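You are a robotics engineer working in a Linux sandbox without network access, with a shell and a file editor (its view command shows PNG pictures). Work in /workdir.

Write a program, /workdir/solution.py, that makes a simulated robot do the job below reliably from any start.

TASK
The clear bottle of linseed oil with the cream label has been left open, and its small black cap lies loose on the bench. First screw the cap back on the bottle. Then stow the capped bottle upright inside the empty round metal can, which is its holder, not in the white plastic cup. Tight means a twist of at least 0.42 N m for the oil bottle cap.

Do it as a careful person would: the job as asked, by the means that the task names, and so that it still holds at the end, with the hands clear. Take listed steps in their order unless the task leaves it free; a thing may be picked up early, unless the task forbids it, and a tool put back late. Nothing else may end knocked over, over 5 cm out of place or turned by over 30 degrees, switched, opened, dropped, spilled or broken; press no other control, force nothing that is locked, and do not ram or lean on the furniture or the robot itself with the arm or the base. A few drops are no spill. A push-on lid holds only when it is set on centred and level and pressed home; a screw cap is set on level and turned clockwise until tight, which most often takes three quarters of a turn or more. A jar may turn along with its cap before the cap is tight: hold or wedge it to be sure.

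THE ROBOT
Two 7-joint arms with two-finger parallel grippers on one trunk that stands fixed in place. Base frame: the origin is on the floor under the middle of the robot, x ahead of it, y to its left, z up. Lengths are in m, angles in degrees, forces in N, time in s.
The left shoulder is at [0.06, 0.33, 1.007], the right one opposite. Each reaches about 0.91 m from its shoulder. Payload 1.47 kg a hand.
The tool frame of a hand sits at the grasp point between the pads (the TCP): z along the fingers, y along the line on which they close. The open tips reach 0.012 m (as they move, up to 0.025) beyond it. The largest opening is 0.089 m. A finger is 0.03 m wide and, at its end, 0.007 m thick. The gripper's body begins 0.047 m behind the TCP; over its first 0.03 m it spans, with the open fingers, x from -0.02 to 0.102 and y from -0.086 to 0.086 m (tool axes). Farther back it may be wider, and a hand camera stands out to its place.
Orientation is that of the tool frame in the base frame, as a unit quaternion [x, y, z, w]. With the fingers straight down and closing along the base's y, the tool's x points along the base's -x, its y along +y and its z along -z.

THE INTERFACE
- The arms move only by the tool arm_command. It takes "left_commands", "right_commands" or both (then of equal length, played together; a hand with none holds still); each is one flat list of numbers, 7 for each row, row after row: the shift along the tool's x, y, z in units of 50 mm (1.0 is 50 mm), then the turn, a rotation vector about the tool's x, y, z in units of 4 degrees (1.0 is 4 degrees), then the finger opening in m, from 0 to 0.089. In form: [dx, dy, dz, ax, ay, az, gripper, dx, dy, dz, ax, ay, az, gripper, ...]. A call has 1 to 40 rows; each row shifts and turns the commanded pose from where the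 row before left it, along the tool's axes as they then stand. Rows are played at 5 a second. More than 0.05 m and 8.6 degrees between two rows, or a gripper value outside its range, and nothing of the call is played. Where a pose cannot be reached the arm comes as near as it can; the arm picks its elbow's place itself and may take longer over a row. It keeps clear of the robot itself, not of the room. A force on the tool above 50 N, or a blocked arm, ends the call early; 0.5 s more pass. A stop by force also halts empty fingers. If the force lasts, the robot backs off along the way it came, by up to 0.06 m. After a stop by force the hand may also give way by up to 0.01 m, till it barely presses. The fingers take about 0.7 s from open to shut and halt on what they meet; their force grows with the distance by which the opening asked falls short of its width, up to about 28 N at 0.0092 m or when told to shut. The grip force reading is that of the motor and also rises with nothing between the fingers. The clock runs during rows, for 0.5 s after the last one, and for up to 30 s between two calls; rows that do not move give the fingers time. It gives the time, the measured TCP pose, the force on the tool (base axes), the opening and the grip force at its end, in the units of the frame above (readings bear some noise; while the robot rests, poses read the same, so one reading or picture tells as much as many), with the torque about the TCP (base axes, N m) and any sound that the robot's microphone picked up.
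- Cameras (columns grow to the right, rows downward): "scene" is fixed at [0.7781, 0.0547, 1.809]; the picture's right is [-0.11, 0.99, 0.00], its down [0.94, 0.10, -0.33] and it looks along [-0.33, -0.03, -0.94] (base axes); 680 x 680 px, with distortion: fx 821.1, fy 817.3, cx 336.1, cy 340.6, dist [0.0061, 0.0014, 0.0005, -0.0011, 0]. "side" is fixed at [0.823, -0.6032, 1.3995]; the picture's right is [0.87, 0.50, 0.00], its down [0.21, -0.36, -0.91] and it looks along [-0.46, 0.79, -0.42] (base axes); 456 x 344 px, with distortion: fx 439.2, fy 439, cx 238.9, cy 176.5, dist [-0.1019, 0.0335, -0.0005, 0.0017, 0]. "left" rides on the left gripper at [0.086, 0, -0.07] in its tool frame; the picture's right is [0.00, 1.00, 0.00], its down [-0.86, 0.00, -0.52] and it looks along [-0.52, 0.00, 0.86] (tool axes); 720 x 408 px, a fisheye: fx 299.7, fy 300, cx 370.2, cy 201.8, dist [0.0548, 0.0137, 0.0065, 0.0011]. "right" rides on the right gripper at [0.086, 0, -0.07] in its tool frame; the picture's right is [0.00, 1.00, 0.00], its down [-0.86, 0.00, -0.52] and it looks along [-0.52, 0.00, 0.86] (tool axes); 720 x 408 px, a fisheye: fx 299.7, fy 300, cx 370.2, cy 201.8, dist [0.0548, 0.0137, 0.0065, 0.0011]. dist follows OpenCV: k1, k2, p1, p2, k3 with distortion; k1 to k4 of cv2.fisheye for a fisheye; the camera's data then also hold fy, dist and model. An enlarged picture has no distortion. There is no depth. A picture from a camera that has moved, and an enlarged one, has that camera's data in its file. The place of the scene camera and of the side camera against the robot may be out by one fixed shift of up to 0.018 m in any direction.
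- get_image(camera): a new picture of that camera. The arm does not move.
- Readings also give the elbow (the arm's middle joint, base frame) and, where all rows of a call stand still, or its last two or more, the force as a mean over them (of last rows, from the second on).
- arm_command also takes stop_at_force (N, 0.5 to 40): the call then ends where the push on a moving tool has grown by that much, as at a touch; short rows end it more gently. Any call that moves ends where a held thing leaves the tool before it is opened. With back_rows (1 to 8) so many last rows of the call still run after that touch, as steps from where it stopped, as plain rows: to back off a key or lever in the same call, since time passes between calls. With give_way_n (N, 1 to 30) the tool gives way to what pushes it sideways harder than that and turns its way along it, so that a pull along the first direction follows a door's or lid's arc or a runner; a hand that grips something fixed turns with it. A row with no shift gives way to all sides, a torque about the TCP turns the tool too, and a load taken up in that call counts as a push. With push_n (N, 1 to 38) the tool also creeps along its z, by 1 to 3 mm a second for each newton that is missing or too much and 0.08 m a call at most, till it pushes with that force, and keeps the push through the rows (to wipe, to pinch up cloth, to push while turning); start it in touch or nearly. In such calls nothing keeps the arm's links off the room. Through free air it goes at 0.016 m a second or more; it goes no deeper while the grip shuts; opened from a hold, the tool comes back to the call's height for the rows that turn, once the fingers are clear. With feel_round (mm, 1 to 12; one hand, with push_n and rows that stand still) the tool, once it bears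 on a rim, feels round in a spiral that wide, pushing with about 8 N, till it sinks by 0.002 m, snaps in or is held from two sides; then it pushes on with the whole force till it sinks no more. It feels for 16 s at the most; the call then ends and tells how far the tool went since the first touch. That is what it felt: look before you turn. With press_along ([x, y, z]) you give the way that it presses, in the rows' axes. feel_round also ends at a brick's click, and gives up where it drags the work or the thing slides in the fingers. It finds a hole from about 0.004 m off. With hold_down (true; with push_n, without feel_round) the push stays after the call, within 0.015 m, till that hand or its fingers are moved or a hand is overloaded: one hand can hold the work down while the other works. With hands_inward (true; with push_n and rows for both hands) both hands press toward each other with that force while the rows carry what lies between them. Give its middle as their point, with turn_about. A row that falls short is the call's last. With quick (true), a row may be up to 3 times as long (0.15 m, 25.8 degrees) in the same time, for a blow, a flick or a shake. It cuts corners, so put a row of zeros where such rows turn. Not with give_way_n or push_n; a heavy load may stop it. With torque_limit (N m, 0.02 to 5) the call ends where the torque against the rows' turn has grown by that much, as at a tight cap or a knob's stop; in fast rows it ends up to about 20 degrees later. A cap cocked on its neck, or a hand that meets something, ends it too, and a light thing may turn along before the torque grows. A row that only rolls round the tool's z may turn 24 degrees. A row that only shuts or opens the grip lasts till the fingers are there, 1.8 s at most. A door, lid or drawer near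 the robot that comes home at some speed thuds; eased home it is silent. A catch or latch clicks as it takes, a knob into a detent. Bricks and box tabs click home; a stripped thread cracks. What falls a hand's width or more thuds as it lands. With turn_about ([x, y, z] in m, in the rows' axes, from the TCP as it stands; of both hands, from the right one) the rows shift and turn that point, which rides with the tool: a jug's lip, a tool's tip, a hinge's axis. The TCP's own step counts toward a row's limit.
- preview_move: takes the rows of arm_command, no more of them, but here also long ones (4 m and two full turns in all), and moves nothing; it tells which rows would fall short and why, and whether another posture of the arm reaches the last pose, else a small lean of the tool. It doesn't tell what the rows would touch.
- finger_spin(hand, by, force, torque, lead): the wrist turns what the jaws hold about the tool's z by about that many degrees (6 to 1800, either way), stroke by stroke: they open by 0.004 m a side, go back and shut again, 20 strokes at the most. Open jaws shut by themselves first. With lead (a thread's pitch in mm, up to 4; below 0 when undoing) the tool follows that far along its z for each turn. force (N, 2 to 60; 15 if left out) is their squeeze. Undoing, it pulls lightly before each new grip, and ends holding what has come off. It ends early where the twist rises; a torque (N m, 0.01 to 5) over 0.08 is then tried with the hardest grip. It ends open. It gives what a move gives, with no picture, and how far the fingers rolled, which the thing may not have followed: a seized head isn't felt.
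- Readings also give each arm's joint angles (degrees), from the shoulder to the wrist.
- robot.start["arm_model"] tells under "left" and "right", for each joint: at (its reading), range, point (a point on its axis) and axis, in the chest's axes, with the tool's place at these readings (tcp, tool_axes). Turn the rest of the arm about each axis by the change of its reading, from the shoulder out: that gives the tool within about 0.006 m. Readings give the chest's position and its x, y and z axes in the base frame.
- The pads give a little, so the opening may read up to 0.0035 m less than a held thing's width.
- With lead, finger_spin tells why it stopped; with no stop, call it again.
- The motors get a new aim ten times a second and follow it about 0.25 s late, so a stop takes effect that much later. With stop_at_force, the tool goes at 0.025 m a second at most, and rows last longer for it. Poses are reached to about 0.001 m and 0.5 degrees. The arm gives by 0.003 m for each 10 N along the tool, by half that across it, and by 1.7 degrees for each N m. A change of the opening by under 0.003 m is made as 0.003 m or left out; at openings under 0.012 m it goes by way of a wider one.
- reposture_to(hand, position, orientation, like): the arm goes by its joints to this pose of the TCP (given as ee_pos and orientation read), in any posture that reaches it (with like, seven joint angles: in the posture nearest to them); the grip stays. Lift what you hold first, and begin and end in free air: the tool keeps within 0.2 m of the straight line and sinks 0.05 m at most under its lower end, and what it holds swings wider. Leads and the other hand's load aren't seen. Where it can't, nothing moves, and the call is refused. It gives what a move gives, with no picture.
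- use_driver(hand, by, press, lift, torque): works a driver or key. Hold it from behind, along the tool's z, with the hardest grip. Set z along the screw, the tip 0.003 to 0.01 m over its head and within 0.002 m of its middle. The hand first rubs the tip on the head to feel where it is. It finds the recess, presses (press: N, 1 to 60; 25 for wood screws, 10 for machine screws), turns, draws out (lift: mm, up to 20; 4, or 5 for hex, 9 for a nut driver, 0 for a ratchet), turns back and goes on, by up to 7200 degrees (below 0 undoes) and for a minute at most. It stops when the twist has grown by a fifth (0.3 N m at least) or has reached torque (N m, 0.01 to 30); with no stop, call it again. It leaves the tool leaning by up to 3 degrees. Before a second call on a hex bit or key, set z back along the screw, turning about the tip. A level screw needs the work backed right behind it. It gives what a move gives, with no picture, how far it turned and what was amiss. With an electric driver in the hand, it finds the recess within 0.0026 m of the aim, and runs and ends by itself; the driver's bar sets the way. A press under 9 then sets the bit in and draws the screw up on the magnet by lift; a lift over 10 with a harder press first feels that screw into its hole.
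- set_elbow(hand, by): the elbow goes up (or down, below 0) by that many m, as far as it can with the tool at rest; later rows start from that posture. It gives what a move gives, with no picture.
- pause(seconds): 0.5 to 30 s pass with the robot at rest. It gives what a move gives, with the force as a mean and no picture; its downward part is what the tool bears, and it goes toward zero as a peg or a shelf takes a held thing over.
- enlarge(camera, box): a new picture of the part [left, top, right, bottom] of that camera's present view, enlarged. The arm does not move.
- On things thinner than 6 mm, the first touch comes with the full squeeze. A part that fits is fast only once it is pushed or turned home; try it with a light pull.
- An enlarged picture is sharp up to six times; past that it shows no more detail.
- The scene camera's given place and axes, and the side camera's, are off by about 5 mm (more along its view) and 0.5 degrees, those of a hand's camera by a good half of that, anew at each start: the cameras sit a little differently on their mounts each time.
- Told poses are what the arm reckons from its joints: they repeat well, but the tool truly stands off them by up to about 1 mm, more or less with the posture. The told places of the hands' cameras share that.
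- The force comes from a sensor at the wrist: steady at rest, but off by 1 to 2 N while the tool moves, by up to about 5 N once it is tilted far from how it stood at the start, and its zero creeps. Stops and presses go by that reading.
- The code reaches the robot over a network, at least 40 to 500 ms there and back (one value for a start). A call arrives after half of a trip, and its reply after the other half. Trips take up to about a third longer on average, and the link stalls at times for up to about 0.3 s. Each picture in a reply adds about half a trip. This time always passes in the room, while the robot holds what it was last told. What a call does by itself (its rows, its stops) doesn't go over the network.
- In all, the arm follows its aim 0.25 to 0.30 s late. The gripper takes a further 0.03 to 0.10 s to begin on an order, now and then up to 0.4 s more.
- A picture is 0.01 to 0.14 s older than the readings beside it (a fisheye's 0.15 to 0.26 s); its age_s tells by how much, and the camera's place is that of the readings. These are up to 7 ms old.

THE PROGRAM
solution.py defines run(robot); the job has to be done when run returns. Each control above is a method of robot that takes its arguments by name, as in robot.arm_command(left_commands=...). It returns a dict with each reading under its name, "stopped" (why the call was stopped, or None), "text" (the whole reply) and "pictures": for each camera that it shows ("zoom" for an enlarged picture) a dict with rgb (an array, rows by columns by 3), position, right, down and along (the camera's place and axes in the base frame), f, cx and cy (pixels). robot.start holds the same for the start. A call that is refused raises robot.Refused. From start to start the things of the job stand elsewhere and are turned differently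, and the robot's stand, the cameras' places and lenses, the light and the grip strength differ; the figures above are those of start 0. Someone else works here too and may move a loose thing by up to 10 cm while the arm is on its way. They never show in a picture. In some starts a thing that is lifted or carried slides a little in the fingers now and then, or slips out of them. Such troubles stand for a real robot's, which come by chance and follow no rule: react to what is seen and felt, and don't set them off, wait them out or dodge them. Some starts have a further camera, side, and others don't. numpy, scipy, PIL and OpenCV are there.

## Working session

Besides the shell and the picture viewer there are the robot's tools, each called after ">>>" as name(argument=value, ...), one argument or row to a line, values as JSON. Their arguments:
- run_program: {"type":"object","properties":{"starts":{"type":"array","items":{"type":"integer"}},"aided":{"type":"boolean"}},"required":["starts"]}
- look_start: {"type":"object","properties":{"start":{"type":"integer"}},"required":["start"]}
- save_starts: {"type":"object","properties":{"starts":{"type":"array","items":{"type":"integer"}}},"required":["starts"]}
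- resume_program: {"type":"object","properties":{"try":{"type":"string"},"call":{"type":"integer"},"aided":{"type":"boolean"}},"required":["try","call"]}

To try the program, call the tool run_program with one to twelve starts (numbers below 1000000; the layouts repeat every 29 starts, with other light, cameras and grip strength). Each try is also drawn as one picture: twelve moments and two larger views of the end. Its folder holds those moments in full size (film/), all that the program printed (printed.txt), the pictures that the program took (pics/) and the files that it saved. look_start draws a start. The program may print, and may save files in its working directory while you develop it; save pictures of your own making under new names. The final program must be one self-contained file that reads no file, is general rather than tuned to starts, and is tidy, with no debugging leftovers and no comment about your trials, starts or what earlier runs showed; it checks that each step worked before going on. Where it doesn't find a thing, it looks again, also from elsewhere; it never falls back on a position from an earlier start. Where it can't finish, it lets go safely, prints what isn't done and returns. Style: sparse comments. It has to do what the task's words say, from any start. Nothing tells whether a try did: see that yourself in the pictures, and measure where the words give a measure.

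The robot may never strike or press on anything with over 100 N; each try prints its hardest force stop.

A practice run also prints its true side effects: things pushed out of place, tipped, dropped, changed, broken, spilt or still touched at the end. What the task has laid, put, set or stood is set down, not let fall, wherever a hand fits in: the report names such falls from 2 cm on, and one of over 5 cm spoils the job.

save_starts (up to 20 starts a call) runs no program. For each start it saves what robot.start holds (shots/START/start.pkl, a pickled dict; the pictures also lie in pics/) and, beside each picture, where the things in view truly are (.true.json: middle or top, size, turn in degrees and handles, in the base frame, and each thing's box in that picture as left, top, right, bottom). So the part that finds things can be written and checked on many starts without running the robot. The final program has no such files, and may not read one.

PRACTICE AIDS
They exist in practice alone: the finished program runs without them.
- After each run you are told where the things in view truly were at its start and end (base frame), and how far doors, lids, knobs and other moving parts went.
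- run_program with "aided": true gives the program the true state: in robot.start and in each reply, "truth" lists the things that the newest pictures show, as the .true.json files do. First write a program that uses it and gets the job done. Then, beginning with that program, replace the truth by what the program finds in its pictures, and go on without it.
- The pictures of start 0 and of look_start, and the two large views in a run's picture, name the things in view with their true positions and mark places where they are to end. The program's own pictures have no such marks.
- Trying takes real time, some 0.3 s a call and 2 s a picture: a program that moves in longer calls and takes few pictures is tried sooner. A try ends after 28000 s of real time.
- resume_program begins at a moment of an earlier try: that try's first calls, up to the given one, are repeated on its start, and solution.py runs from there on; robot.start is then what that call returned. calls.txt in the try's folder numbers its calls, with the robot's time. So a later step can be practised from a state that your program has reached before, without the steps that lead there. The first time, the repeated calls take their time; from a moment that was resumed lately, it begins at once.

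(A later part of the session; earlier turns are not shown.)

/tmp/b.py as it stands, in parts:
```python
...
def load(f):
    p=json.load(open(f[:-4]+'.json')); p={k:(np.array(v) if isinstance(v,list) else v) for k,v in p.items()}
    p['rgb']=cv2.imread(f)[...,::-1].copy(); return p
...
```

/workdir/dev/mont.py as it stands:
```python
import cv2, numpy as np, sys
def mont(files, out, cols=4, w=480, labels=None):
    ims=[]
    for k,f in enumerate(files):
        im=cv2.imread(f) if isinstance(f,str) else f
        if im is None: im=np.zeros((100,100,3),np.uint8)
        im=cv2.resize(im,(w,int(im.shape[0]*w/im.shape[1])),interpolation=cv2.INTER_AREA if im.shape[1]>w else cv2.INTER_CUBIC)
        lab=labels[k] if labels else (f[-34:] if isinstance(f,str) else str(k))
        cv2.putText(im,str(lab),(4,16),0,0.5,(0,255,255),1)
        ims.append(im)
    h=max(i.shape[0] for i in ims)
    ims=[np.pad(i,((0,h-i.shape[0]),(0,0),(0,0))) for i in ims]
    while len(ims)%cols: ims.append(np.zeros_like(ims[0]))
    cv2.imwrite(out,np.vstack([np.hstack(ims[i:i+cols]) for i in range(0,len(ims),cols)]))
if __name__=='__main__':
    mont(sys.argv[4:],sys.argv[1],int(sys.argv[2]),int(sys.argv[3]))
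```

View /tmp/m.png

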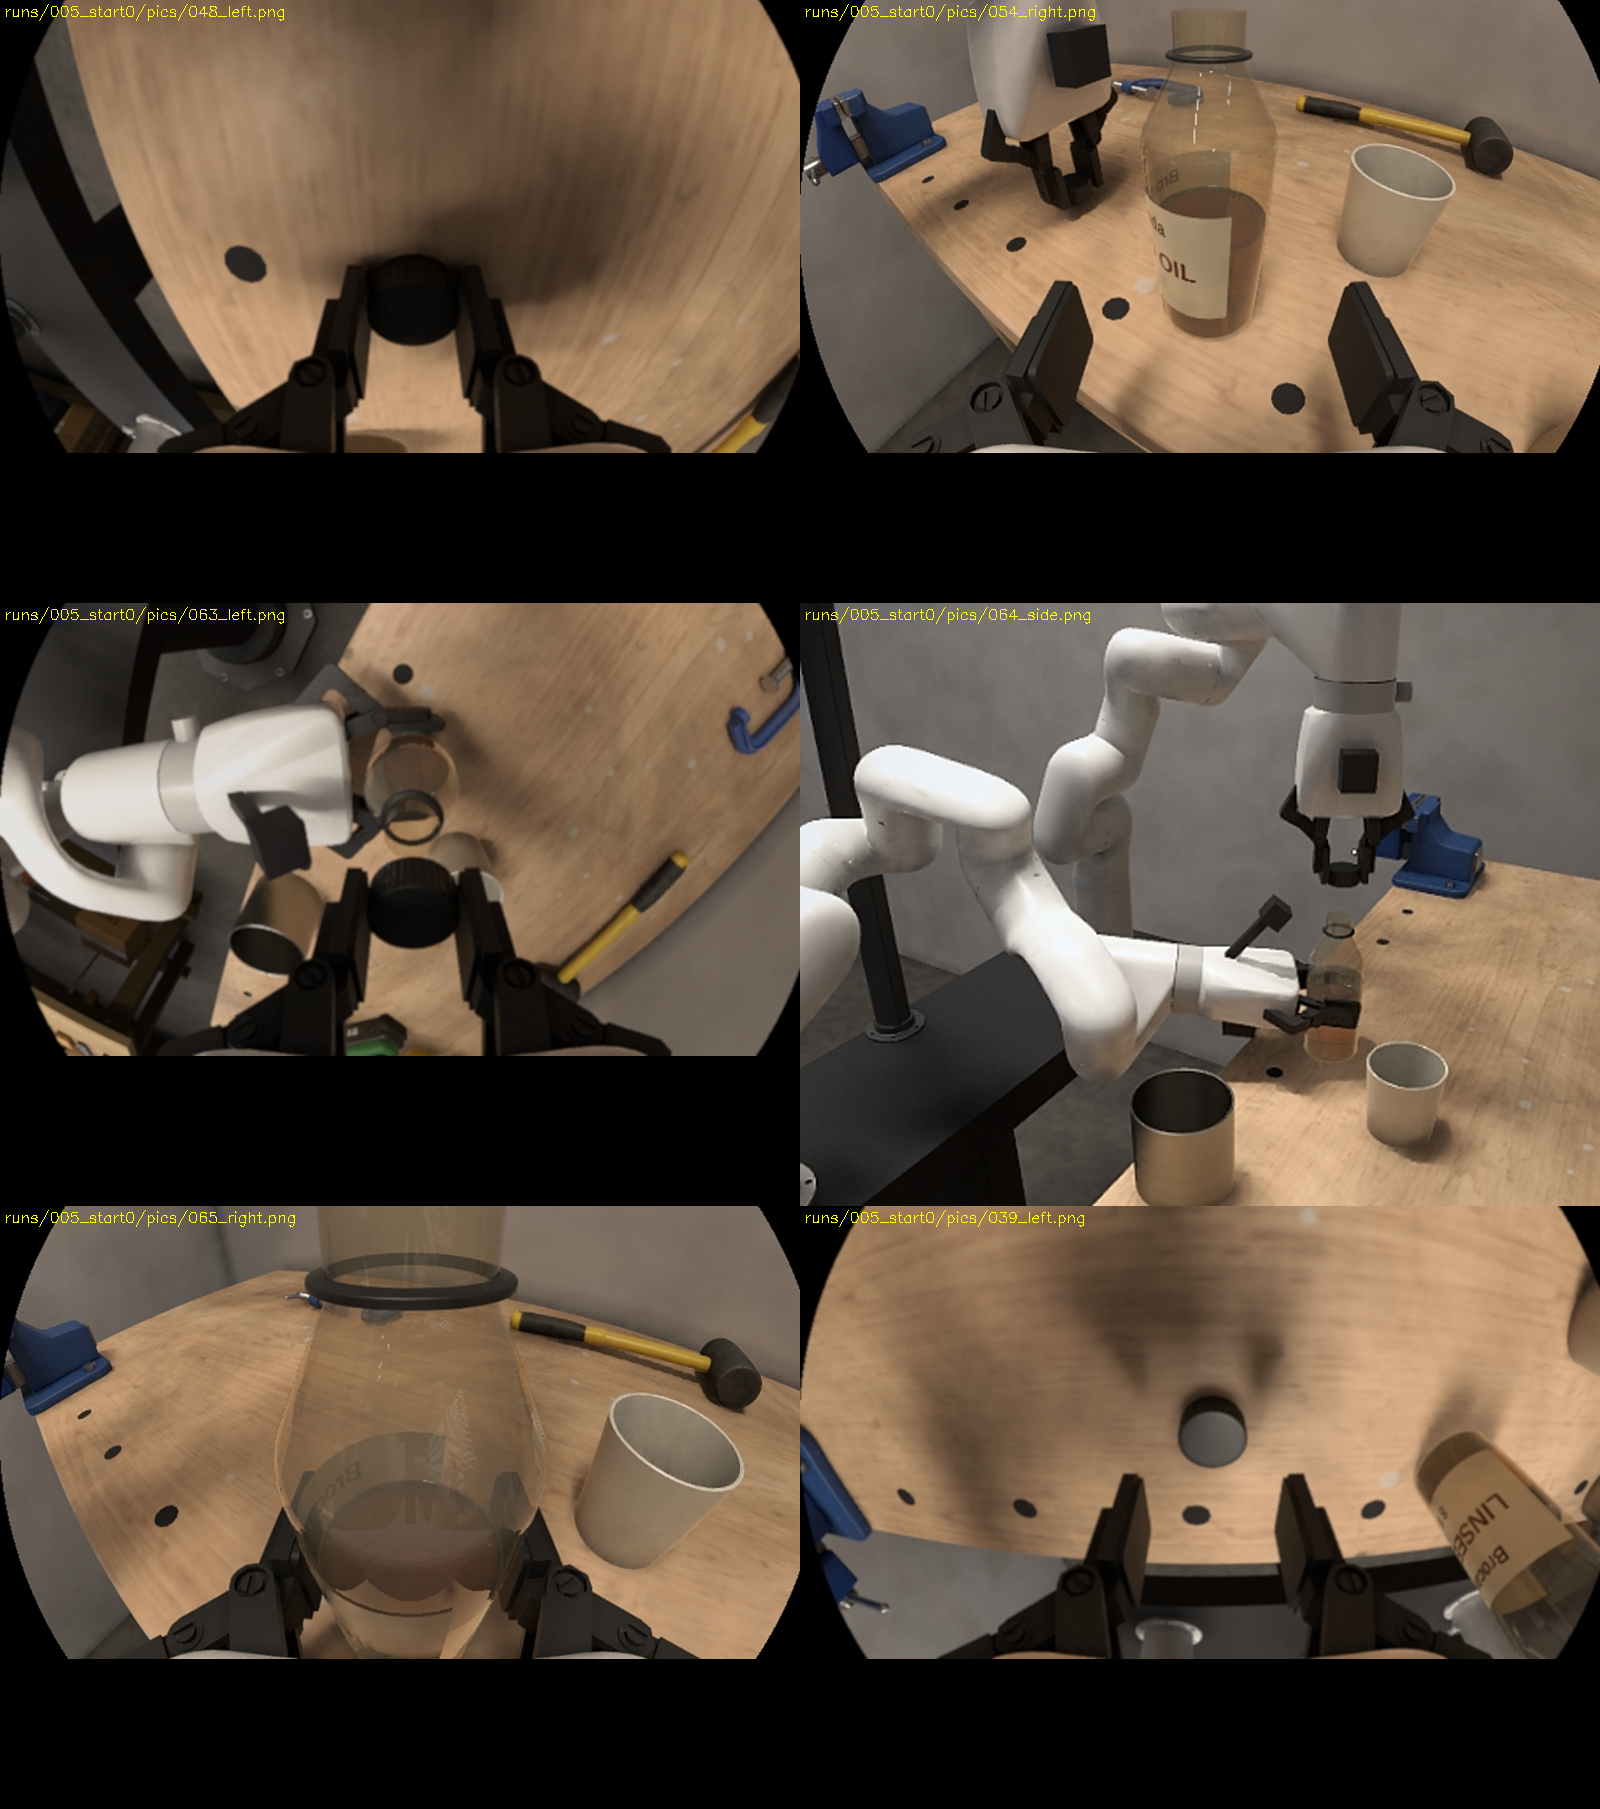

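```bash
cd /workdir; rm -f /tmp/m.png; P=runs/011_start0/pics; python3 dev/mont.py /tmp/m.png 3 560 $(ls $P/*.png | tail -11 | grep -v scene | sed '5d')
```

```text
(no output)
```

View /tmp/m.png

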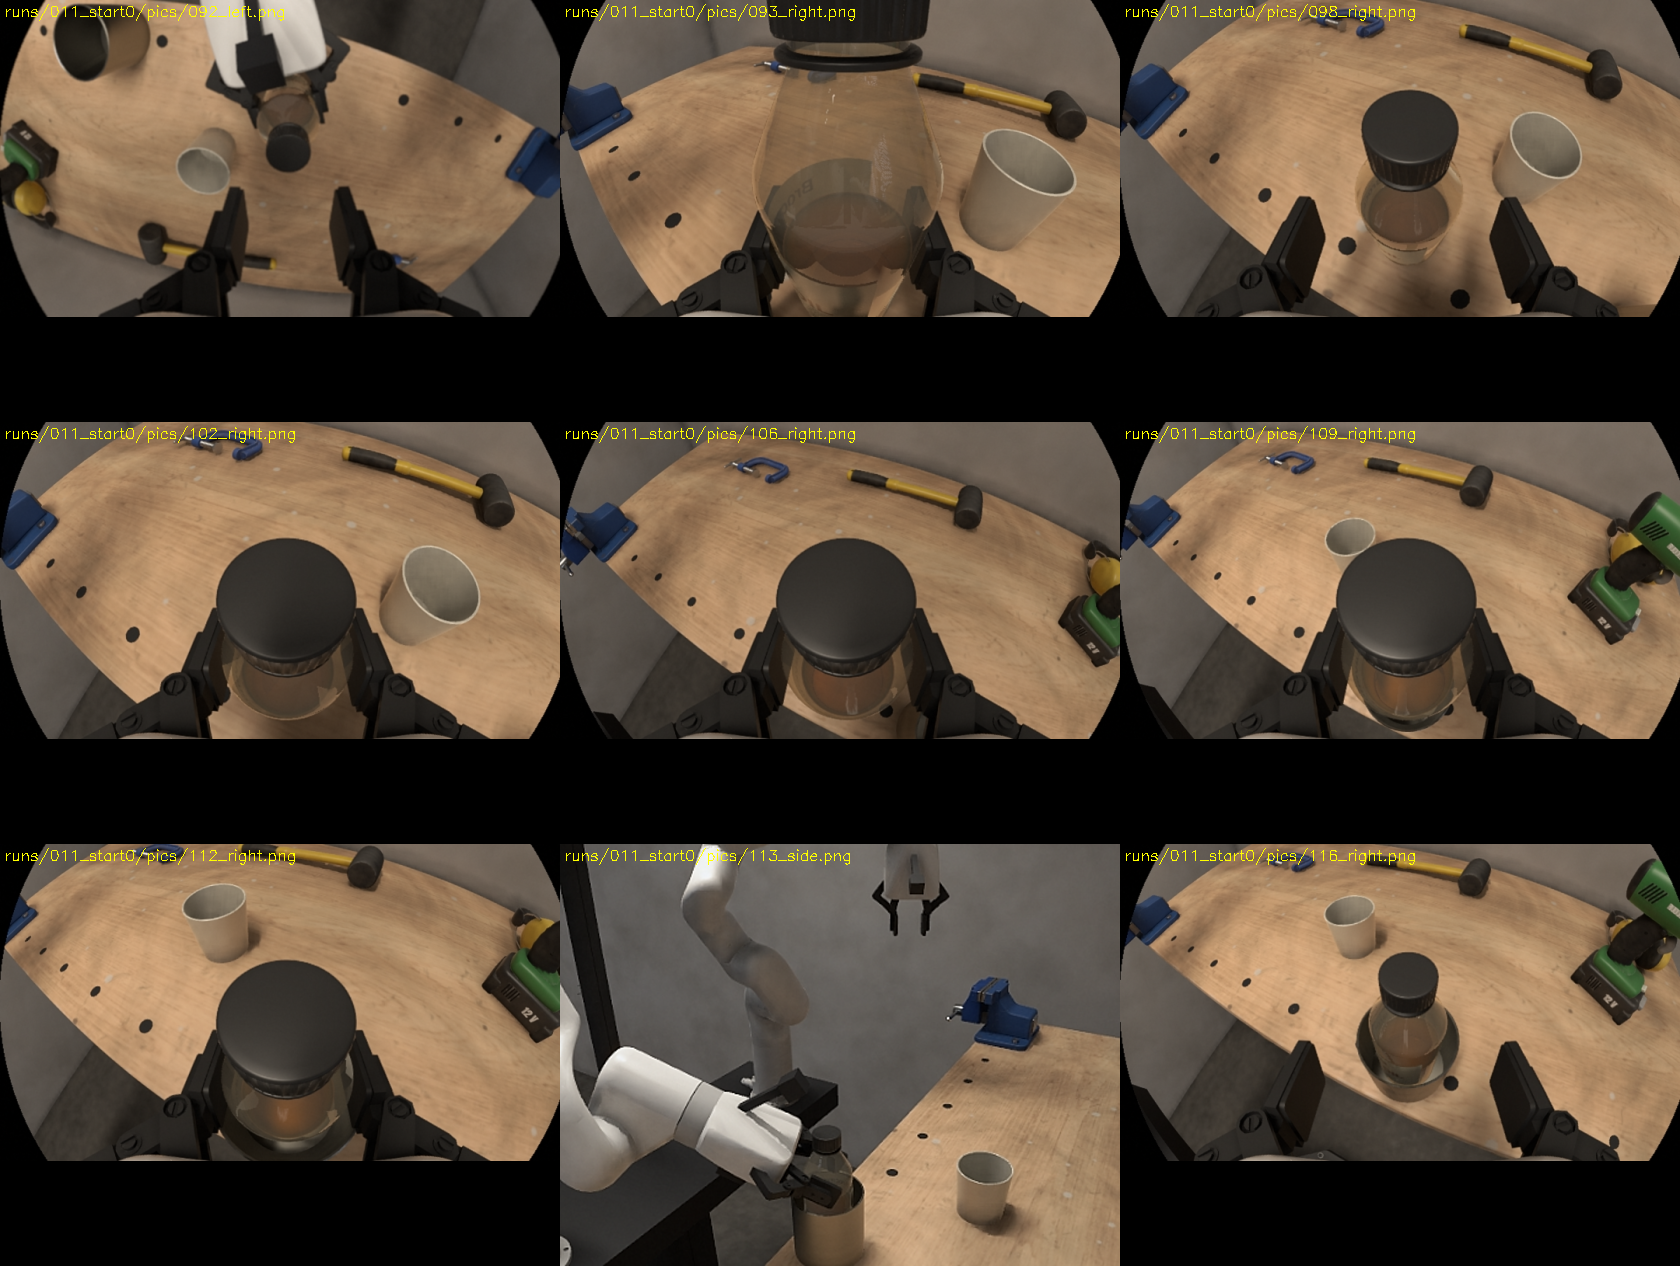

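```bash
cd /workdir; cat > dev/p1_vision.py <<'E'
"""Screw the cap on the linseed oil bottle and stand the bottle in the metal can.

The left hand brings the open bottle to the front of the bench. The right hand holds it
there while the left hand screws the cap on, and then carries it into the can.
"""
from collections import namedtuple

import cv2
import numpy as np
from scipy import ndimage
from scipy.spatial.transform import Rotation

BENCH = 0.88
UP = np.array([0.0, 0.0, 1.0])

# An upright round outline: outer radius, upper and lower edge over the bench, inner radius
# of a ring, and the share of blue to take from red so that it stands out from the wood.
Outline = namedtuple("Outline", "radius top low inner blue")
CAP = Outline(0.017, 0.016, 0.0, 0.0, 0.9)
COLLAR = Outline(0.0168, 0.151, 0.149, 0.0138, 0.9)
CAPPED = Outline(0.017, 0.1715, 0.149, 0.0, 0.9)
CAN = Outline(0.045, 0.09, 0.09, 0.0, 1.1)
CUP = Outline(0.037, 0.075, 0.075, 0.0, 1.1)


def at(xy, height):
    return np.array([xy[0], xy[1], BENCH + height])


def apart(a, b):
    return float(np.hypot(a[0] - b[0], a[1] - b[1]))


def circle(count):
    angles = np.arange(count) * 2 * np.pi / count
    return np.stack([np.cos(angles), np.sin(angles), np.zeros(count)], 1)


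def project(pic, points):
    d = np.asarray(points, float) - pic["position"]
    x, y, z = d @ pic["right"], d @ pic["down"], d @ pic["along"]
    k = pic.get("dist")
    if pic.get("model") == "fisheye":
        r = np.hypot(x, y) + 1e-12
        t = np.arctan2(r, z)
        scale = t * np.polyval([k[3], k[2], k[1], k[0], 1], t * t) / r
        a, b = x * scale, y * scale
    else:
        z = np.maximum(z, 1e-3)
        a, b = x / z, y / z
        if k is not None:
            r2 = np.minimum(a * a + b * b, 2.0)
            gain = np.polyval([k[4], k[1], k[0], 1], r2)
            a, b = (a * gain + 2 * k[2] * a * b + k[3] * (r2 + 2 * a * a),
                    b * gain + 2 * k[3] * a * b + k[2] * (r2 + 2 * b * b))
    return np.stack([pic["cx"] + pic["f"] * a, pic["cy"] + pic.get("fy", pic["f"]) * b], -1)


def sample(pic, image, points):
    uv = np.clip(project(pic, points), -1e4, 1e4).astype(np.float32)
    return cv2.remap(image, uv[..., 0], uv[..., 1], cv2.INTER_LINEAR, borderValue=(np.nan,) * 4)


def grid(low, high, step, height):
    x, y = np.meshgrid(np.arange(low[0], high[0], step), np.arange(low[1], high[1], step), indexing="ij")
    return np.stack([x, y, np.full_like(x, BENCH + height)], -1)


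def warmth(pic, blue):
    """About 1 on wood and oil, about 0 on anything black, grey or white."""
    rgb = pic["rgb"].astype(np.float32)
    warm = cv2.GaussianBlur(rgb[..., 0] - blue * rgb[..., 2], (0, 0), 0.6)
    return warm / max(float(np.percentile(warm[::4, ::4], 85)), 15.0)


def candidates(pic, shape, low, high, count=3):
    """The places in a rectangle of the bench that best match an outline, as (score, xy)."""
    step, pad = 0.0015, 40
    points = grid(np.subtract(low, pad * step), np.add(high, pad * step), step, shape.top)
    warm = warmth(pic, shape.blue)
    upper = sample(pic, warm, points)
    lower = sample(pic, warm, points - UP * (shape.top - shape.low)) if shape.low < shape.top else upper
    places = points[pad:-pad, pad:-pad]
    to_camera = (pic["position"] - places).astype(np.float32)

    def shifted(plane, offset):
        i, j = pad + np.rint(offset[:2] / step).astype(int)
        return plane[i:i + places.shape[0], j:j + places.shape[1]]

    score = np.zeros(places.shape[:2], np.float32)
    normals = circle(28)
    for n in normals:
        beyond = n * (shape.radius + 0.003)
        outside = np.where(to_camera @ n > 0, shifted(lower, beyond), shifted(upper, beyond))
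        if shape.inner:
            body = shifted(upper, n * (shape.radius + shape.inner) / 2)
            contrast = 2 * (np.minimum(outside, shifted(upper, n * (shape.inner - 0.003))) - body)
        else:
            body = np.maximum(shifted(upper, n * (shape.radius - 0.003)), shifted(upper, n * (shape.radius - 0.009)))
            contrast = outside - body
        score += np.nan_to_num(np.clip(contrast / 0.4, -0.3, 1)) / len(normals)
    found = []
    for _ in range(count):
        i, j = np.unravel_index(np.argmax(score), score.shape)
        found.append((float(score[i, j]), places[i, j, :2]))
        cv2.circle(score, (int(j), int(i)), int(1.5 * shape.radius / step), -1.0, -1)
    return found


Fit = namedtuple("Fit", "xy scale share")


def fit_outline(pic, shape, xy, span=0.004):
    """Fit an outline to the edges near xy: its place, its size against the known one, its share seen."""
    middle = at(xy, shape.top)
    pixel = np.linalg.norm(middle - pic["position"]) / pic["f"]
    step = max(pixel / 2, shape.radius / 170)
    blur = max(pixel, shape.radius / 70)
    warm = cv2.GaussianBlur(warmth(pic, shape.blue - 0.3 * (shape.low < shape.top)), (0, 0), 0.7 * blur / pixel)
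    normals = circle(72)
    sides = np.ones(len(normals))
    if shape.inner:
        normals, sides = np.vstack([normals, normals]), np.r_[sides, -sides]
    radii = np.where(sides > 0, shape.radius, shape.inner)
    drop = (sides * (normals @ (pic["position"] - middle) - radii) > 0) * (shape.top - shape.low)
    half = int((1.5 * span + 0.1 * shape.radius + 4 * blur) / step)
    offsets = np.arange(-half, half + 1) * step
    points = middle + normals[:, None] * (radii[:, None] + offsets)[..., None] - (drop[:, None] * UP)[:, None]
    slope = ndimage.gaussian_filter1d(sample(pic, warm, points), 0.7 * blur / step, axis=1, order=1)
    edges = np.nan_to_num(slope * sides[:, None] * 3 * blur / step).clip(0)

    rows = np.arange(len(normals))
    model = np.c_[normals[:, :2], radii]
    shifts = np.arange(-span, span + 1e-9, max(blur, span / 14))
    trials = np.stack(np.meshgrid(shifts, shifts, np.arange(-0.09, 0.091, 0.015)), -1).reshape(-1, 3)
    votes = np.tanh(edges / 0.25)[rows, half + np.rint(trials @ model.T / step).astype(int)]
    best = trials[np.argmax(votes.sum(1))]
    window = np.arange(-int(2.5 * blur / step), int(2.5 * blur / step) + 1)
    for _ in range(3):
        columns = (half + np.rint(model @ best / step).astype(int)[:, None] + window).clip(0, 2 * half)
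        peaks = columns[rows, np.argmax(edges[rows[:, None], columns], 1)]
        good = (edges[rows, peaks] > 0.08) & (np.abs(offsets[peaks] - model @ best) < 1.5 * blur)
        if good.sum() < 10:
            return Fit(np.array(xy[:2]), 1.0, 0.0)
        best = np.linalg.lstsq(model[good], offsets[peaks][good], rcond=None)[0]
    return Fit(middle[:2] + best[:2], 1 + best[2], float(good.mean()))
E
cat > dev/truth.py <<'E'
import pickle, json, glob, numpy as np
def starts():
    ids=sorted(int(p.split('/')[1]) for p in glob.glob('shots/*'))
    T={}
    for i in ids:
        th=T.setdefault(i%29,{})
        for f in glob.glob(f'shots/{i}/pics/*.true.json'):
            for t in json.load(open(f))['things']: th[t['name']]=np.array(t['centre'][:2])
    for k,th in T.items():
        off=None
        if 'oil bottle cap' in th: off=th['oil bottle cap']-[0.6,0.25]
        elif 'mixing cup' in th: off=th['mixing cup']-[0.68,0]
        elif 'vice jaw' in th: off=th['vice jaw']-[0.483,0.67]
        else: off=np.array([-0.05,-0.05])
        th['off']=off; th['oil bottle cap']=off+[0.6,0.25]; th['mixing cup']=off+[0.68,0]
    for i in ids: yield i,pickle.load(open(f'shots/{i}/start.pkl','rb')),T[i%29]
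E
cat > /tmp/t1.py <<'E'
import sys,time; sys.path.insert(0,'dev')
from p1_vision import *; from truth import starts
cam=sys.argv[1]
for i,s,th in starts():
    p=s['pictures'][cam]; line=f'{i:2d}'; t0=time.time()
    for n,sh in (('linseed oil bottle',COLLAR),('oil bottle cap',CAP),('quench can',CAN),('mixing cup',CUP)):
        c=candidates(p,sh,(0.38,-0.65),(1.0,0.55))
        ok=[x for x in c if apart(x[1],th[n])<0.04]; bad=[x for x in c if apart(x[1],th[n])>=0.04]
        fb=fit_outline(p,sh,bad[0][1]) if bad else Fit(0,0,0)
        if ok:
            f=fit_outline(p,sh,ok[0][1])
            line+=f' |{"!" if bad and bad[0][0]>ok[0][0] else " "}{ok[0][0]*100:3.0f} {apart(f.xy,th[n])*1000:2.0f} {f.scale*100:3.0f} {f.share*100:3.0f}'
        else: line+=' |!MISS          '
        line+=f' /{(bad[0][0] if bad else 0)*100:2.0f} {fb.scale*100:3.0f} {fb.share*100:2.0f}'
    print(line)
print(time.time()-t0)
E
python3 /tmp/t1.py scene
```

```text
 0 |  99  7 103  88 / 0   0  0 | 100  8 100 100 /48 111 39 |  63 13 101  71 /54  95 31 |  95  8 104 100 /40 120 60
 1 |  88  7  98  81 /23 104 24 | 100 11 101  93 /83  84 54 | 100 10 100 100 /59  99 40 |  95  7 105 100 /56 111 47
 2 |  98  6 105  83 /18  87 12 | 100  1 102 100 /61  88 22 |  91  7 100  93 /55  84 83 | 100  7 106 100 /65  90 53
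 3 |  87  2  94  70 /26 101 44 | 100  3 100 100 /72  94 35 |  98  6 100 100 /54  95 42 |  95  4 104 100 /59  89 36
 4 |  94 14  94  80 /30 105 49 | 100 15 103  89 /71  94 54 |  67 14  99  72 /54  98 54 |  99 13 103 100 /45  98 36
 5 |  96 15 103  81 /19 153 24 | 100 16 100  97 /82  93 69 |  87 11  99  89 /56  86 47 | 100 13 104 100 /57  98 50
 6 |  88  6  96  75 /22 114 27 | 100  7 100 100 /84  78 71 |  99 13 100  96 /57 103 39 | 100  9 104 100 /59  91 44
 7 |  82  6 102  88 /21  95 38 | 100  4 101 100 /59  98 47 | 100 12 102 100 /48  93 38 |  99  8 105 100 /61  91 29
 8 |  90 11  96  67 /20 101 42 | 100 13  99 100 /71  84 35 | 100 11 101 100 /56  83 75 |  91 11 104 100 /58  87 40
 9 |  87 13 105  70 /15 162 10 | 100 17 100  99 /75  94 33 | 100 14 102 100 /47  86 68 | 100 13 106 100 /43 121 69
10 |  82  8  94  62 /19  86 20 | 100 12 100 100 /79  86 57 |  98 16 101 100 /57  90 42 |  85 13 105  97 /56  88 26
11 |  78 11 102  88 /20 147 24 | 100 12 102  90 /53 101 33 | 100 16 100 100 /59  91 44 |  99 12 105 100 /65  88 46
12 |  91  9 102  74 /16 139 14 | 100 10  99 100 /67  87 39 | 100 12 100 100 /54  91 35 |  93 10 103 100 /54  90 32
13 |  99 10  97  83 /24 109 17 | 100 10 100 100 /84  84 68 | 100 17 100 100 /57 102 39 | 100 12 105 100 /63  93 36
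14 |  87  8 101  85 /15 154 12 | 100  9  99 100 /55 102 32 | 100  6  99 100 /54  84 100 | 100  8 105 100 /46 118 81
15 |  88  8 105  85 /18 133 28 | 100  6 102 100 /71  86 53 |  99 12 101  99 /54  91 58 |  96 10 105 100 /41 120 78
16 |  94  8 104  72 /15 109 44 | 100  9 103 100 /73  92 54 | 100 16 101 100 /55  84 100 | 100 11 105 100 /62  89 53
17 |  72 17  95  72 /20 113 38 | 100 18 100 100 /80  79 39 | 100 15 101 100 /58  99 53 | 100 15 105 100 /63  95 40
18 | 100  5 103  86 /16 103 17 | 100  6  99  94 /47  95 40 |  68  8 100  76 /50  95 43 | 100  6 105 100 /52 112 44
19 |  93 14 101  88 /23 109 25 | 100 12 101 100 /81  84 51 | 100 12 100 100 /56  98 46 | 100 12 104 100 /57  93 32
29 | 100  7 103  73 /15  99  7 | 100  9 100 100 /50 111 47 |  77  7  99  78 /50  94 40 | 100  8 104 100 /59 110 31
30 |  94  4 104  69 /24 109 19 | 100  7 100  92 /82  86 56 | 100  8 100 100 /55  97 40 | 100  6 105 100 /57  94 40
31 |  93  3 104  79 /23  96 20 | 100  5 100 100 /71  89 38 |  75  2 100  79 /53  93 38 |  87  2 104 100 /41 117 54
32 |  79  7 104  66 /19 116 24 | 100  5 102 100 /73  92 35 |  99 13 101 100 /58  84 82 |  91  9 106 100 /61  87 36
33 |  87  6 102  71 /21 108 44 | 100  7 102 100 /72  96 69 |  60  7  98  69 /55  96 54 | 100  7 104 100 /62  87 47
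34 |  90  5 105  86 /20 108 45 | 100  7 103 100 /72  94 36 | 100  6 100 100 /59  96 51 | 100  5 104 100 /58  91 40
35 |  89  3 104  72 /21  85 16 | 100  2  98 100 /84  78 60 | 100  1  99  94 /59  99 44 | 100  2 103 100 /58  86 42
36 |  93  4 104  73 /24 104 45 | 100  2 102 100 /72  91 33 |  98  8 101 100 /54 100 38 |  93  4 105 100 /63  89 50
37 |  60  6 109  59 /24 112 46 |  95  5 106 100 /77  89 68 |  96 14 101 100 /55  94 44 |  90  9 104 100 /57  89 50
38 |  78  6 104  67 /20  94 42 | 100  7 101 100 /67  93 57 |  96  7 101 100 /58  97 47 |  80  6 105 100 /59  90 46
39 |  92  6  96  63 /24 112 26 | 100  7 100 100 /82  90 68 | 100  6 101 100 /55 101 46 | 100  4 105 100 /57  89 29
40 |  91  4 101  82 /21  92 16 | 100  3 100 100 /70  88 57 | 100 10 100 100 /53 105 24 | 100  6 105 100 /62  90 42
41 |  67  2 108  51 /23 102 47 |  99  3 103  96 /85  81 71 |  96  6 101  94 /59  84 100 |  89  3 105 100 /62  85 58
42 |  92  8 104  85 /18  88 17 | 100  7 101 100 /72  98 65 |  98 12 101  99 /56  85 100 | 100  8 106 100 /61  93 36
43 |  86  8 105  95 /14 140 10 | 100 11 102 100 /59  92 18 | 100  8 101 100 /57  94 54 |  92  9 105 100 /58  88 51
44 | 100 11 101  94 /16  90 15 | 100 12  98 100 /52  99 42 |  69 18 101  78 /53  84 93 | 100 14 105 100 /44 119 64
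45 |  90  3 104  73 /19 146 26 | 100  3 102 100 /70  99 71 | 100  7 101  96 /56  84 100 | 100  4 105 100 /64  87 46
46 |  87  9 107  71 /22 106 47 | 100 11 103 100 /83  90 36 |  99  8 100 100 /64 101 53 |  97  9 104 100 /65  92 47
47 |  92  4 104  76 /22 140 28 | 100  1 101 100 /82  81 60 | 100  6  99 100 /56  99 44 | 100  5 105 100 /59 104 74
48 |  78  7 107  69 /24  96 17 | 100 10 104 100 /82  86 62 | 100 10 101 100 /60  93 40 | 100 10 106 100 /63  89 58
58 |  99  4 104  76 /16 123 33 | 100  3  99 100 /42  87 35 |  71  7 100  72 /53  92 36 |  89  5 104 100 /39 118 50
59 | 100  8 105  80 /25 144 22 | 100 12  99  93 /83  85 69 | 100 12 100  99 /45  98 33 | 100 10 106 100 /51 110 49
60 |  97  6 105  81 /21 107 15 | 100 12 101 100 /61  91 42 |  69 14 102  74 /47  93 33 |  98  9 106 100 /44 119 54
61 |  47  7 101  42 /19 136 20 |  99  6 106 100 /79 101 44 |  95 10 100 100 /58  91 40 |  90  9 105 100 /61  93 57
62 |  96  7 104  72 /26 108 48 | 100  9 103 100 /74  91 33 |  69  8  99  74 /52  98 47 | 100  7 104 100 /62  89 43
63 |  92  5 104  78 /23  90 15 | 100  5 100 100 /72  97 38 | 100  4  99 100 /54  83 92 | 100  5 104 100 /59  93 29
64 |  98  2  95  79 /18  95 40 | 100  5  99 100 /73  95 58 | 100  7 100 100 /49  90 47 | 100  4 104 100 /59  91 38
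65 |  90  4  99  80 /20 154 20 | 100  1  99 100 /84  84 72 |  95  6 100 100 /57 100 43 |  84  3 105 100 /56  89 33
66 |  68  7 113  55 /18 167 24 |  99  8 103 100 /80  87 68 |  97 11 101 100 /56  93 43 |  89  7 105  99 /55  86 47
67 |  91  4 103  80 /20 129 13 | 100  3 100 100 /74  84 28 | 100  8 100 100 /52  84 94 | 100  5 105 100 /63  88 43
68 |  60  5  95  69 /29 103 44 | 100  9 103 100 /85  81 68 |  99  8 101 100 /59  86 100 |  87  4 107 100 /63  90 47
69 |  84  5 100  79 /19 113 12 | 100  6 101 100 /66  96 57 | 100 13 101 100 /54  85 100 |  88  7 106 100 /60  89 42
70 |  91  8 103  64 /21 173 14 | 100  9 102 100 /69  91 57 |  97 14 101  99 /58  96 42 |  94 10 105 100 /60  89 47
71 |  33 25 120  53 /19 -16 12 |  99 24 102 100 /86  82 79 |  97 24  99  97 /60  92 53 |  84 23 105  99 /64  91 46
72 |  65  8 103  92 /16 182 13 | 100  8 100 100 /63  86 40 | 100 15 102 100 /54  92 49 |  82 10 105 100 /54  91 42
73 |  85  6 104  83 /15  87 15 | 100  8 101 100 /53  79 49 |  96  3 100  96 /54  93 51 |  91  5 104 100 /52  90 35
74 |  83  3 103  85 /16 100  0 |  99  3 103  93 /61 101 56 | 100  4 100 100 /45  95 36 |  93  3 104 100 /56  93 33
75 |  89  9  99  69 /21 116 19 | 100  9 102  97 /84  83 68 |  99 16 101 100 /59 101 47 |  98 13 105 100 /60  86 50
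76 |  98 10 103  85 /15 100  0 | 100 13  99 100 /47  98 33 |  69 10 100  76 /52  97 38 | 100 10 104 100 /46 119 72
77 |  47  9  98  63 /22 147 24 |  99 10 106 100 /79  84 69 |  95 14 100 100 /58 102 40 |  92 13 105 100 /62  91 53
0.4609215259552002
```

```bash
cd /workdir; python3 - <<'E'
s=open('dev/p1_vision.py').read()
s=s.replace('Fit = namedtuple("Fit", "xy scale share")','Fit = namedtuple("Fit", "xy scale share against")')
s=s.replace('''    slope = ndimage.gaussian_filter1d(sample(pic, warm, points), 0.7 * blur / step, axis=1, order=1)
''','''    profiles = sample(pic, warm, points)
    slope = ndimage.gaussian_filter1d(profiles, 0.7 * blur / step, axis=1, order=1)
''')
s=s.replace('''            return Fit(np.array(xy[:2]), 1.0, 0.0)''','''            return Fit(middle[:2], 1.0, 0.0, 1.0)''')
s=s.replace('''    return Fit(middle[:2] + best[:2], 1 + best[2], float(good.mean()))
''','''    wood = np.nan_to_num(profiles[rows[:, None], columns]).max(1) > 0.45
    return Fit(middle[:2] + best[:2], 1 + best[2], good.mean(), (wood & ~good).mean())
''')
open('dev/p1_vision.py','w').write(s)
E
cat > /tmp/t1.py <<'E'
import sys,time; sys.path.insert(0,'dev')
from p1_vision import *; from truth import starts
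S=list(starts())
for cam in ('scene','left','right'):
  for n,sh in (('linseed oil bottle',COLLAR),('oil bottle cap',CAP),('quench can',CAN),('mixing cup',CUP)):
    G=[];B=[]
    for i,s,th in S:
        p=s['pictures'][cam]
        for sc,xy in candidates(p,sh,(0.38,-0.65),(1.0,0.55)):
            f=fit_outline(p,sh,xy); d=apart(xy,th[n])
            (G if d<0.04 else B).append((i,sc,f.scale,f.share,f.against,apart(f.xy,th[n])*1000))
    G=np.array(G);B=np.array(B)
    ok=lambda A:(abs(A[:,2]-1.01)<0.075)&(A[:,3]>0.5)&(A[:,4]<0.12)&(A[:,1]>0.45)
    print(cam,n,'found',len(G),'pass',ok(G).sum(),'err',np.percentile(G[ok(G),5],[50,90,100]).round() if ok(G).any() else None,'false',B[ok(B),:5].round(2).tolist()[:4],ok(B).sum())
E
python3 /tmp/t1.py
cat > /tmp/t2.py <<'E'
import sys,time; sys.path.insert(0,'dev')
from p1_vision import *; from util import *
for f,sh,xy in [('002_start0/pics/003_zoom',COLLAR,(.692,.105)),('002_start0/pics/004_zoom',CAN,(.532,-.164)),('002_start0/pics/002_zoom',CAP,(.6,.25)),('003_start0/pics/005_zoom',COLLAR,(.692,.105)),('003_start0/pics/006_zoom',COLLAR,(.692,.105)),
 ('005_start0/pics/063_left',COLLAR,(.5695,.09)),('005_start0/pics/039_left',CAP,(.6,.25)),('005_start0/pics/048_left',CAP,(.6,.25)),('011_start0/pics/092_left',CAPPED,(.5695,.09)),('011_start0/pics/098_right',CAPPED,(.5695,.09)),('011_start0/pics/102_right',CAPPED,(.5695,.09)),('011_start0/pics/116_right',CAPPED,(.533,-.164)),('011_start0/pics/116_right',CAN,(.532,-.164)),('011_start0/pics/102_right',CUP,(.68,0))]+[(g[5:-4],COLLAR,(.692,.105)) for g in sorted(glob.glob('runs/005_start0/pics/*left.png'))[1:3]]:
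    p=load('runs/'+f+'.png'); t0=time.time()
    c=candidates(p,sh,np.array(xy)-0.12,np.array(xy)+0.12)
    ft=fit_outline(p,sh,c[0][1])
    print(f,[round(x[0],2) for x in c],((ft.xy-xy)*1000).round(1),np.round(ft[1:],3),round(time.time()-t0,2))
E
python3 /tmp/t2.py
```

```text
scene linseed oil bottle found 65 pass 6 err [11. 14. 14.] false [] 0
scene oil bottle cap found 60 pass 60 err [ 8. 13. 24.] false [[8.0, 0.68, 1.0, 0.68, 0.07], [16.0, 0.72, 0.97, 0.67, 0.1], [32.0, 0.69, 0.98, 0.69, 0.06], [33.0, 0.72, 0.96, 0.69, 0.06]] 10
scene quench can found 60 pass 60 err [10. 16. 24.] false [] 0
scene mixing cup found 60 pass 60 err [ 8. 13. 23.] false [[47.0, 0.59, 1.04, 0.74, 0.0]] 1
left linseed oil bottle found 41 pass 24 err [ 6. 10. 12.] false [] 0
left oil bottle cap found 58 pass 11 err [3. 5. 5.] false [] 0
left quench can found 44 pass 40 err [ 5. 11. 18.] false [[13.0, 0.59, 0.96, 0.56, 0.11], [30.0, 0.61, 1.04, 0.53, 0.0], [39.0, 0.62, 0.98, 0.6, 0.07], [72.0, 0.61, 0.97, 0.51, 0.0]] 4
left mixing cup found 36 pass 33 err [ 6. 12. 14.] false [[61.0, 0.75, 0.95, 0.68, 0.04], [72.0, 0.55, 1.02, 0.53, 0.01]] 2
right linseed oil bottle found 19 pass 2 err [5. 6. 6.] false [] 0
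right oil bottle cap found 60 pass 2 err [5. 6. 6.] false [] 0
right quench can found 59 pass 59 err [ 5.  9. 24.] false [[16.0, 0.65, 0.94, 0.54, 0.0], [31.0, 0.64, 0.95, 0.54, 0.04], [48.0, 0.63, 0.94, 0.54, 0.0], [71.0, 0.55, 0.94, 0.51, 0.04]] 4
right mixing cup found 58 pass 57 err [ 5. 10. 18.] false [[3.0, 0.61, 0.94, 0.51, 0.0], [8.0, 0.6, 1.04, 0.54, 0.07], [11.0, 0.55, 0.95, 0.51, 0.0], [72.0, 0.59, 1.0, 0.57, 0.0]] 4
002_start0/pics/003_zoom [1.0, 0.26, 0.15] [-1.4 -6. ] [1.024 0.938 0.007] 0.03
002_start0/pics/004_zoom [0.53, 0.17, 0.09] [ -0.4 -12.1] [1.012 0.583 0.028] 0.01
002_start0/pics/002_zoom [1.0, 0.62, 0.42] [-10.   24.2] [1. 1. 0.] 0.01
003_start0/pics/005_zoom [1.0, 0.25, 0.24] [ 1.1 -0.4] [0.989 0.944 0.042] 0.03
003_start0/pics/006_zoom [1.0, 0.23, 0.22] [1.8 0.1] [0.995 0.958 0.042] 0.03
005_start0/pics/063_left [0.87, 0.16, 0.16] [ 2.5 -2.3] [1.007 0.792 0.021] 0.02
005_start0/pics/039_left [0.94, 0.63, 0.59] [-0.5 -0.4] [0.954 1.    0.   ] 0.01
005_start0/pics/048_left [0.72, 0.54, 0.54] [ 0.6 -2.6] [0.953 0.861 0.   ] 0.02
011_start0/pics/092_left [0.98, 0.7, 0.66] [ 2.1 -0.6] [0.964 1.    0.   ] 0.01
011_start0/pics/098_right [0.98, 0.95, 0.87] [ 1.6 -1. ] [1.011 1.    0.   ] 0.02
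011_start0/pics/102_right [0.81, 0.73, 0.69] [ 0.8 -0.4] [1.01  0.889 0.   ] 0.02
011_start0/pics/116_right [0.92, 0.86, 0.7] [3.1 1.3] [1.032 1.    0.   ] 0.02
011_start0/pics/116_right [0.67, 0.26, 0.26] [-0.5 -0.4] [1.008 0.792 0.028] 0.01
011_start0/pics/102_right [0.91, 0.37, 0.24] [ 0.7 -2.5] [1.04 1.   0.  ] 0.01
005_start0/pics/020_left [1.0, 0.24, 0.23] [-0.8 -0.8] [0.987 0.979 0.021] 0.02
005_start0/pics/022_left [0.98, 0.25, 0.17] [-0.3 -1.6] [1.001 0.91  0.014] 0.03
```

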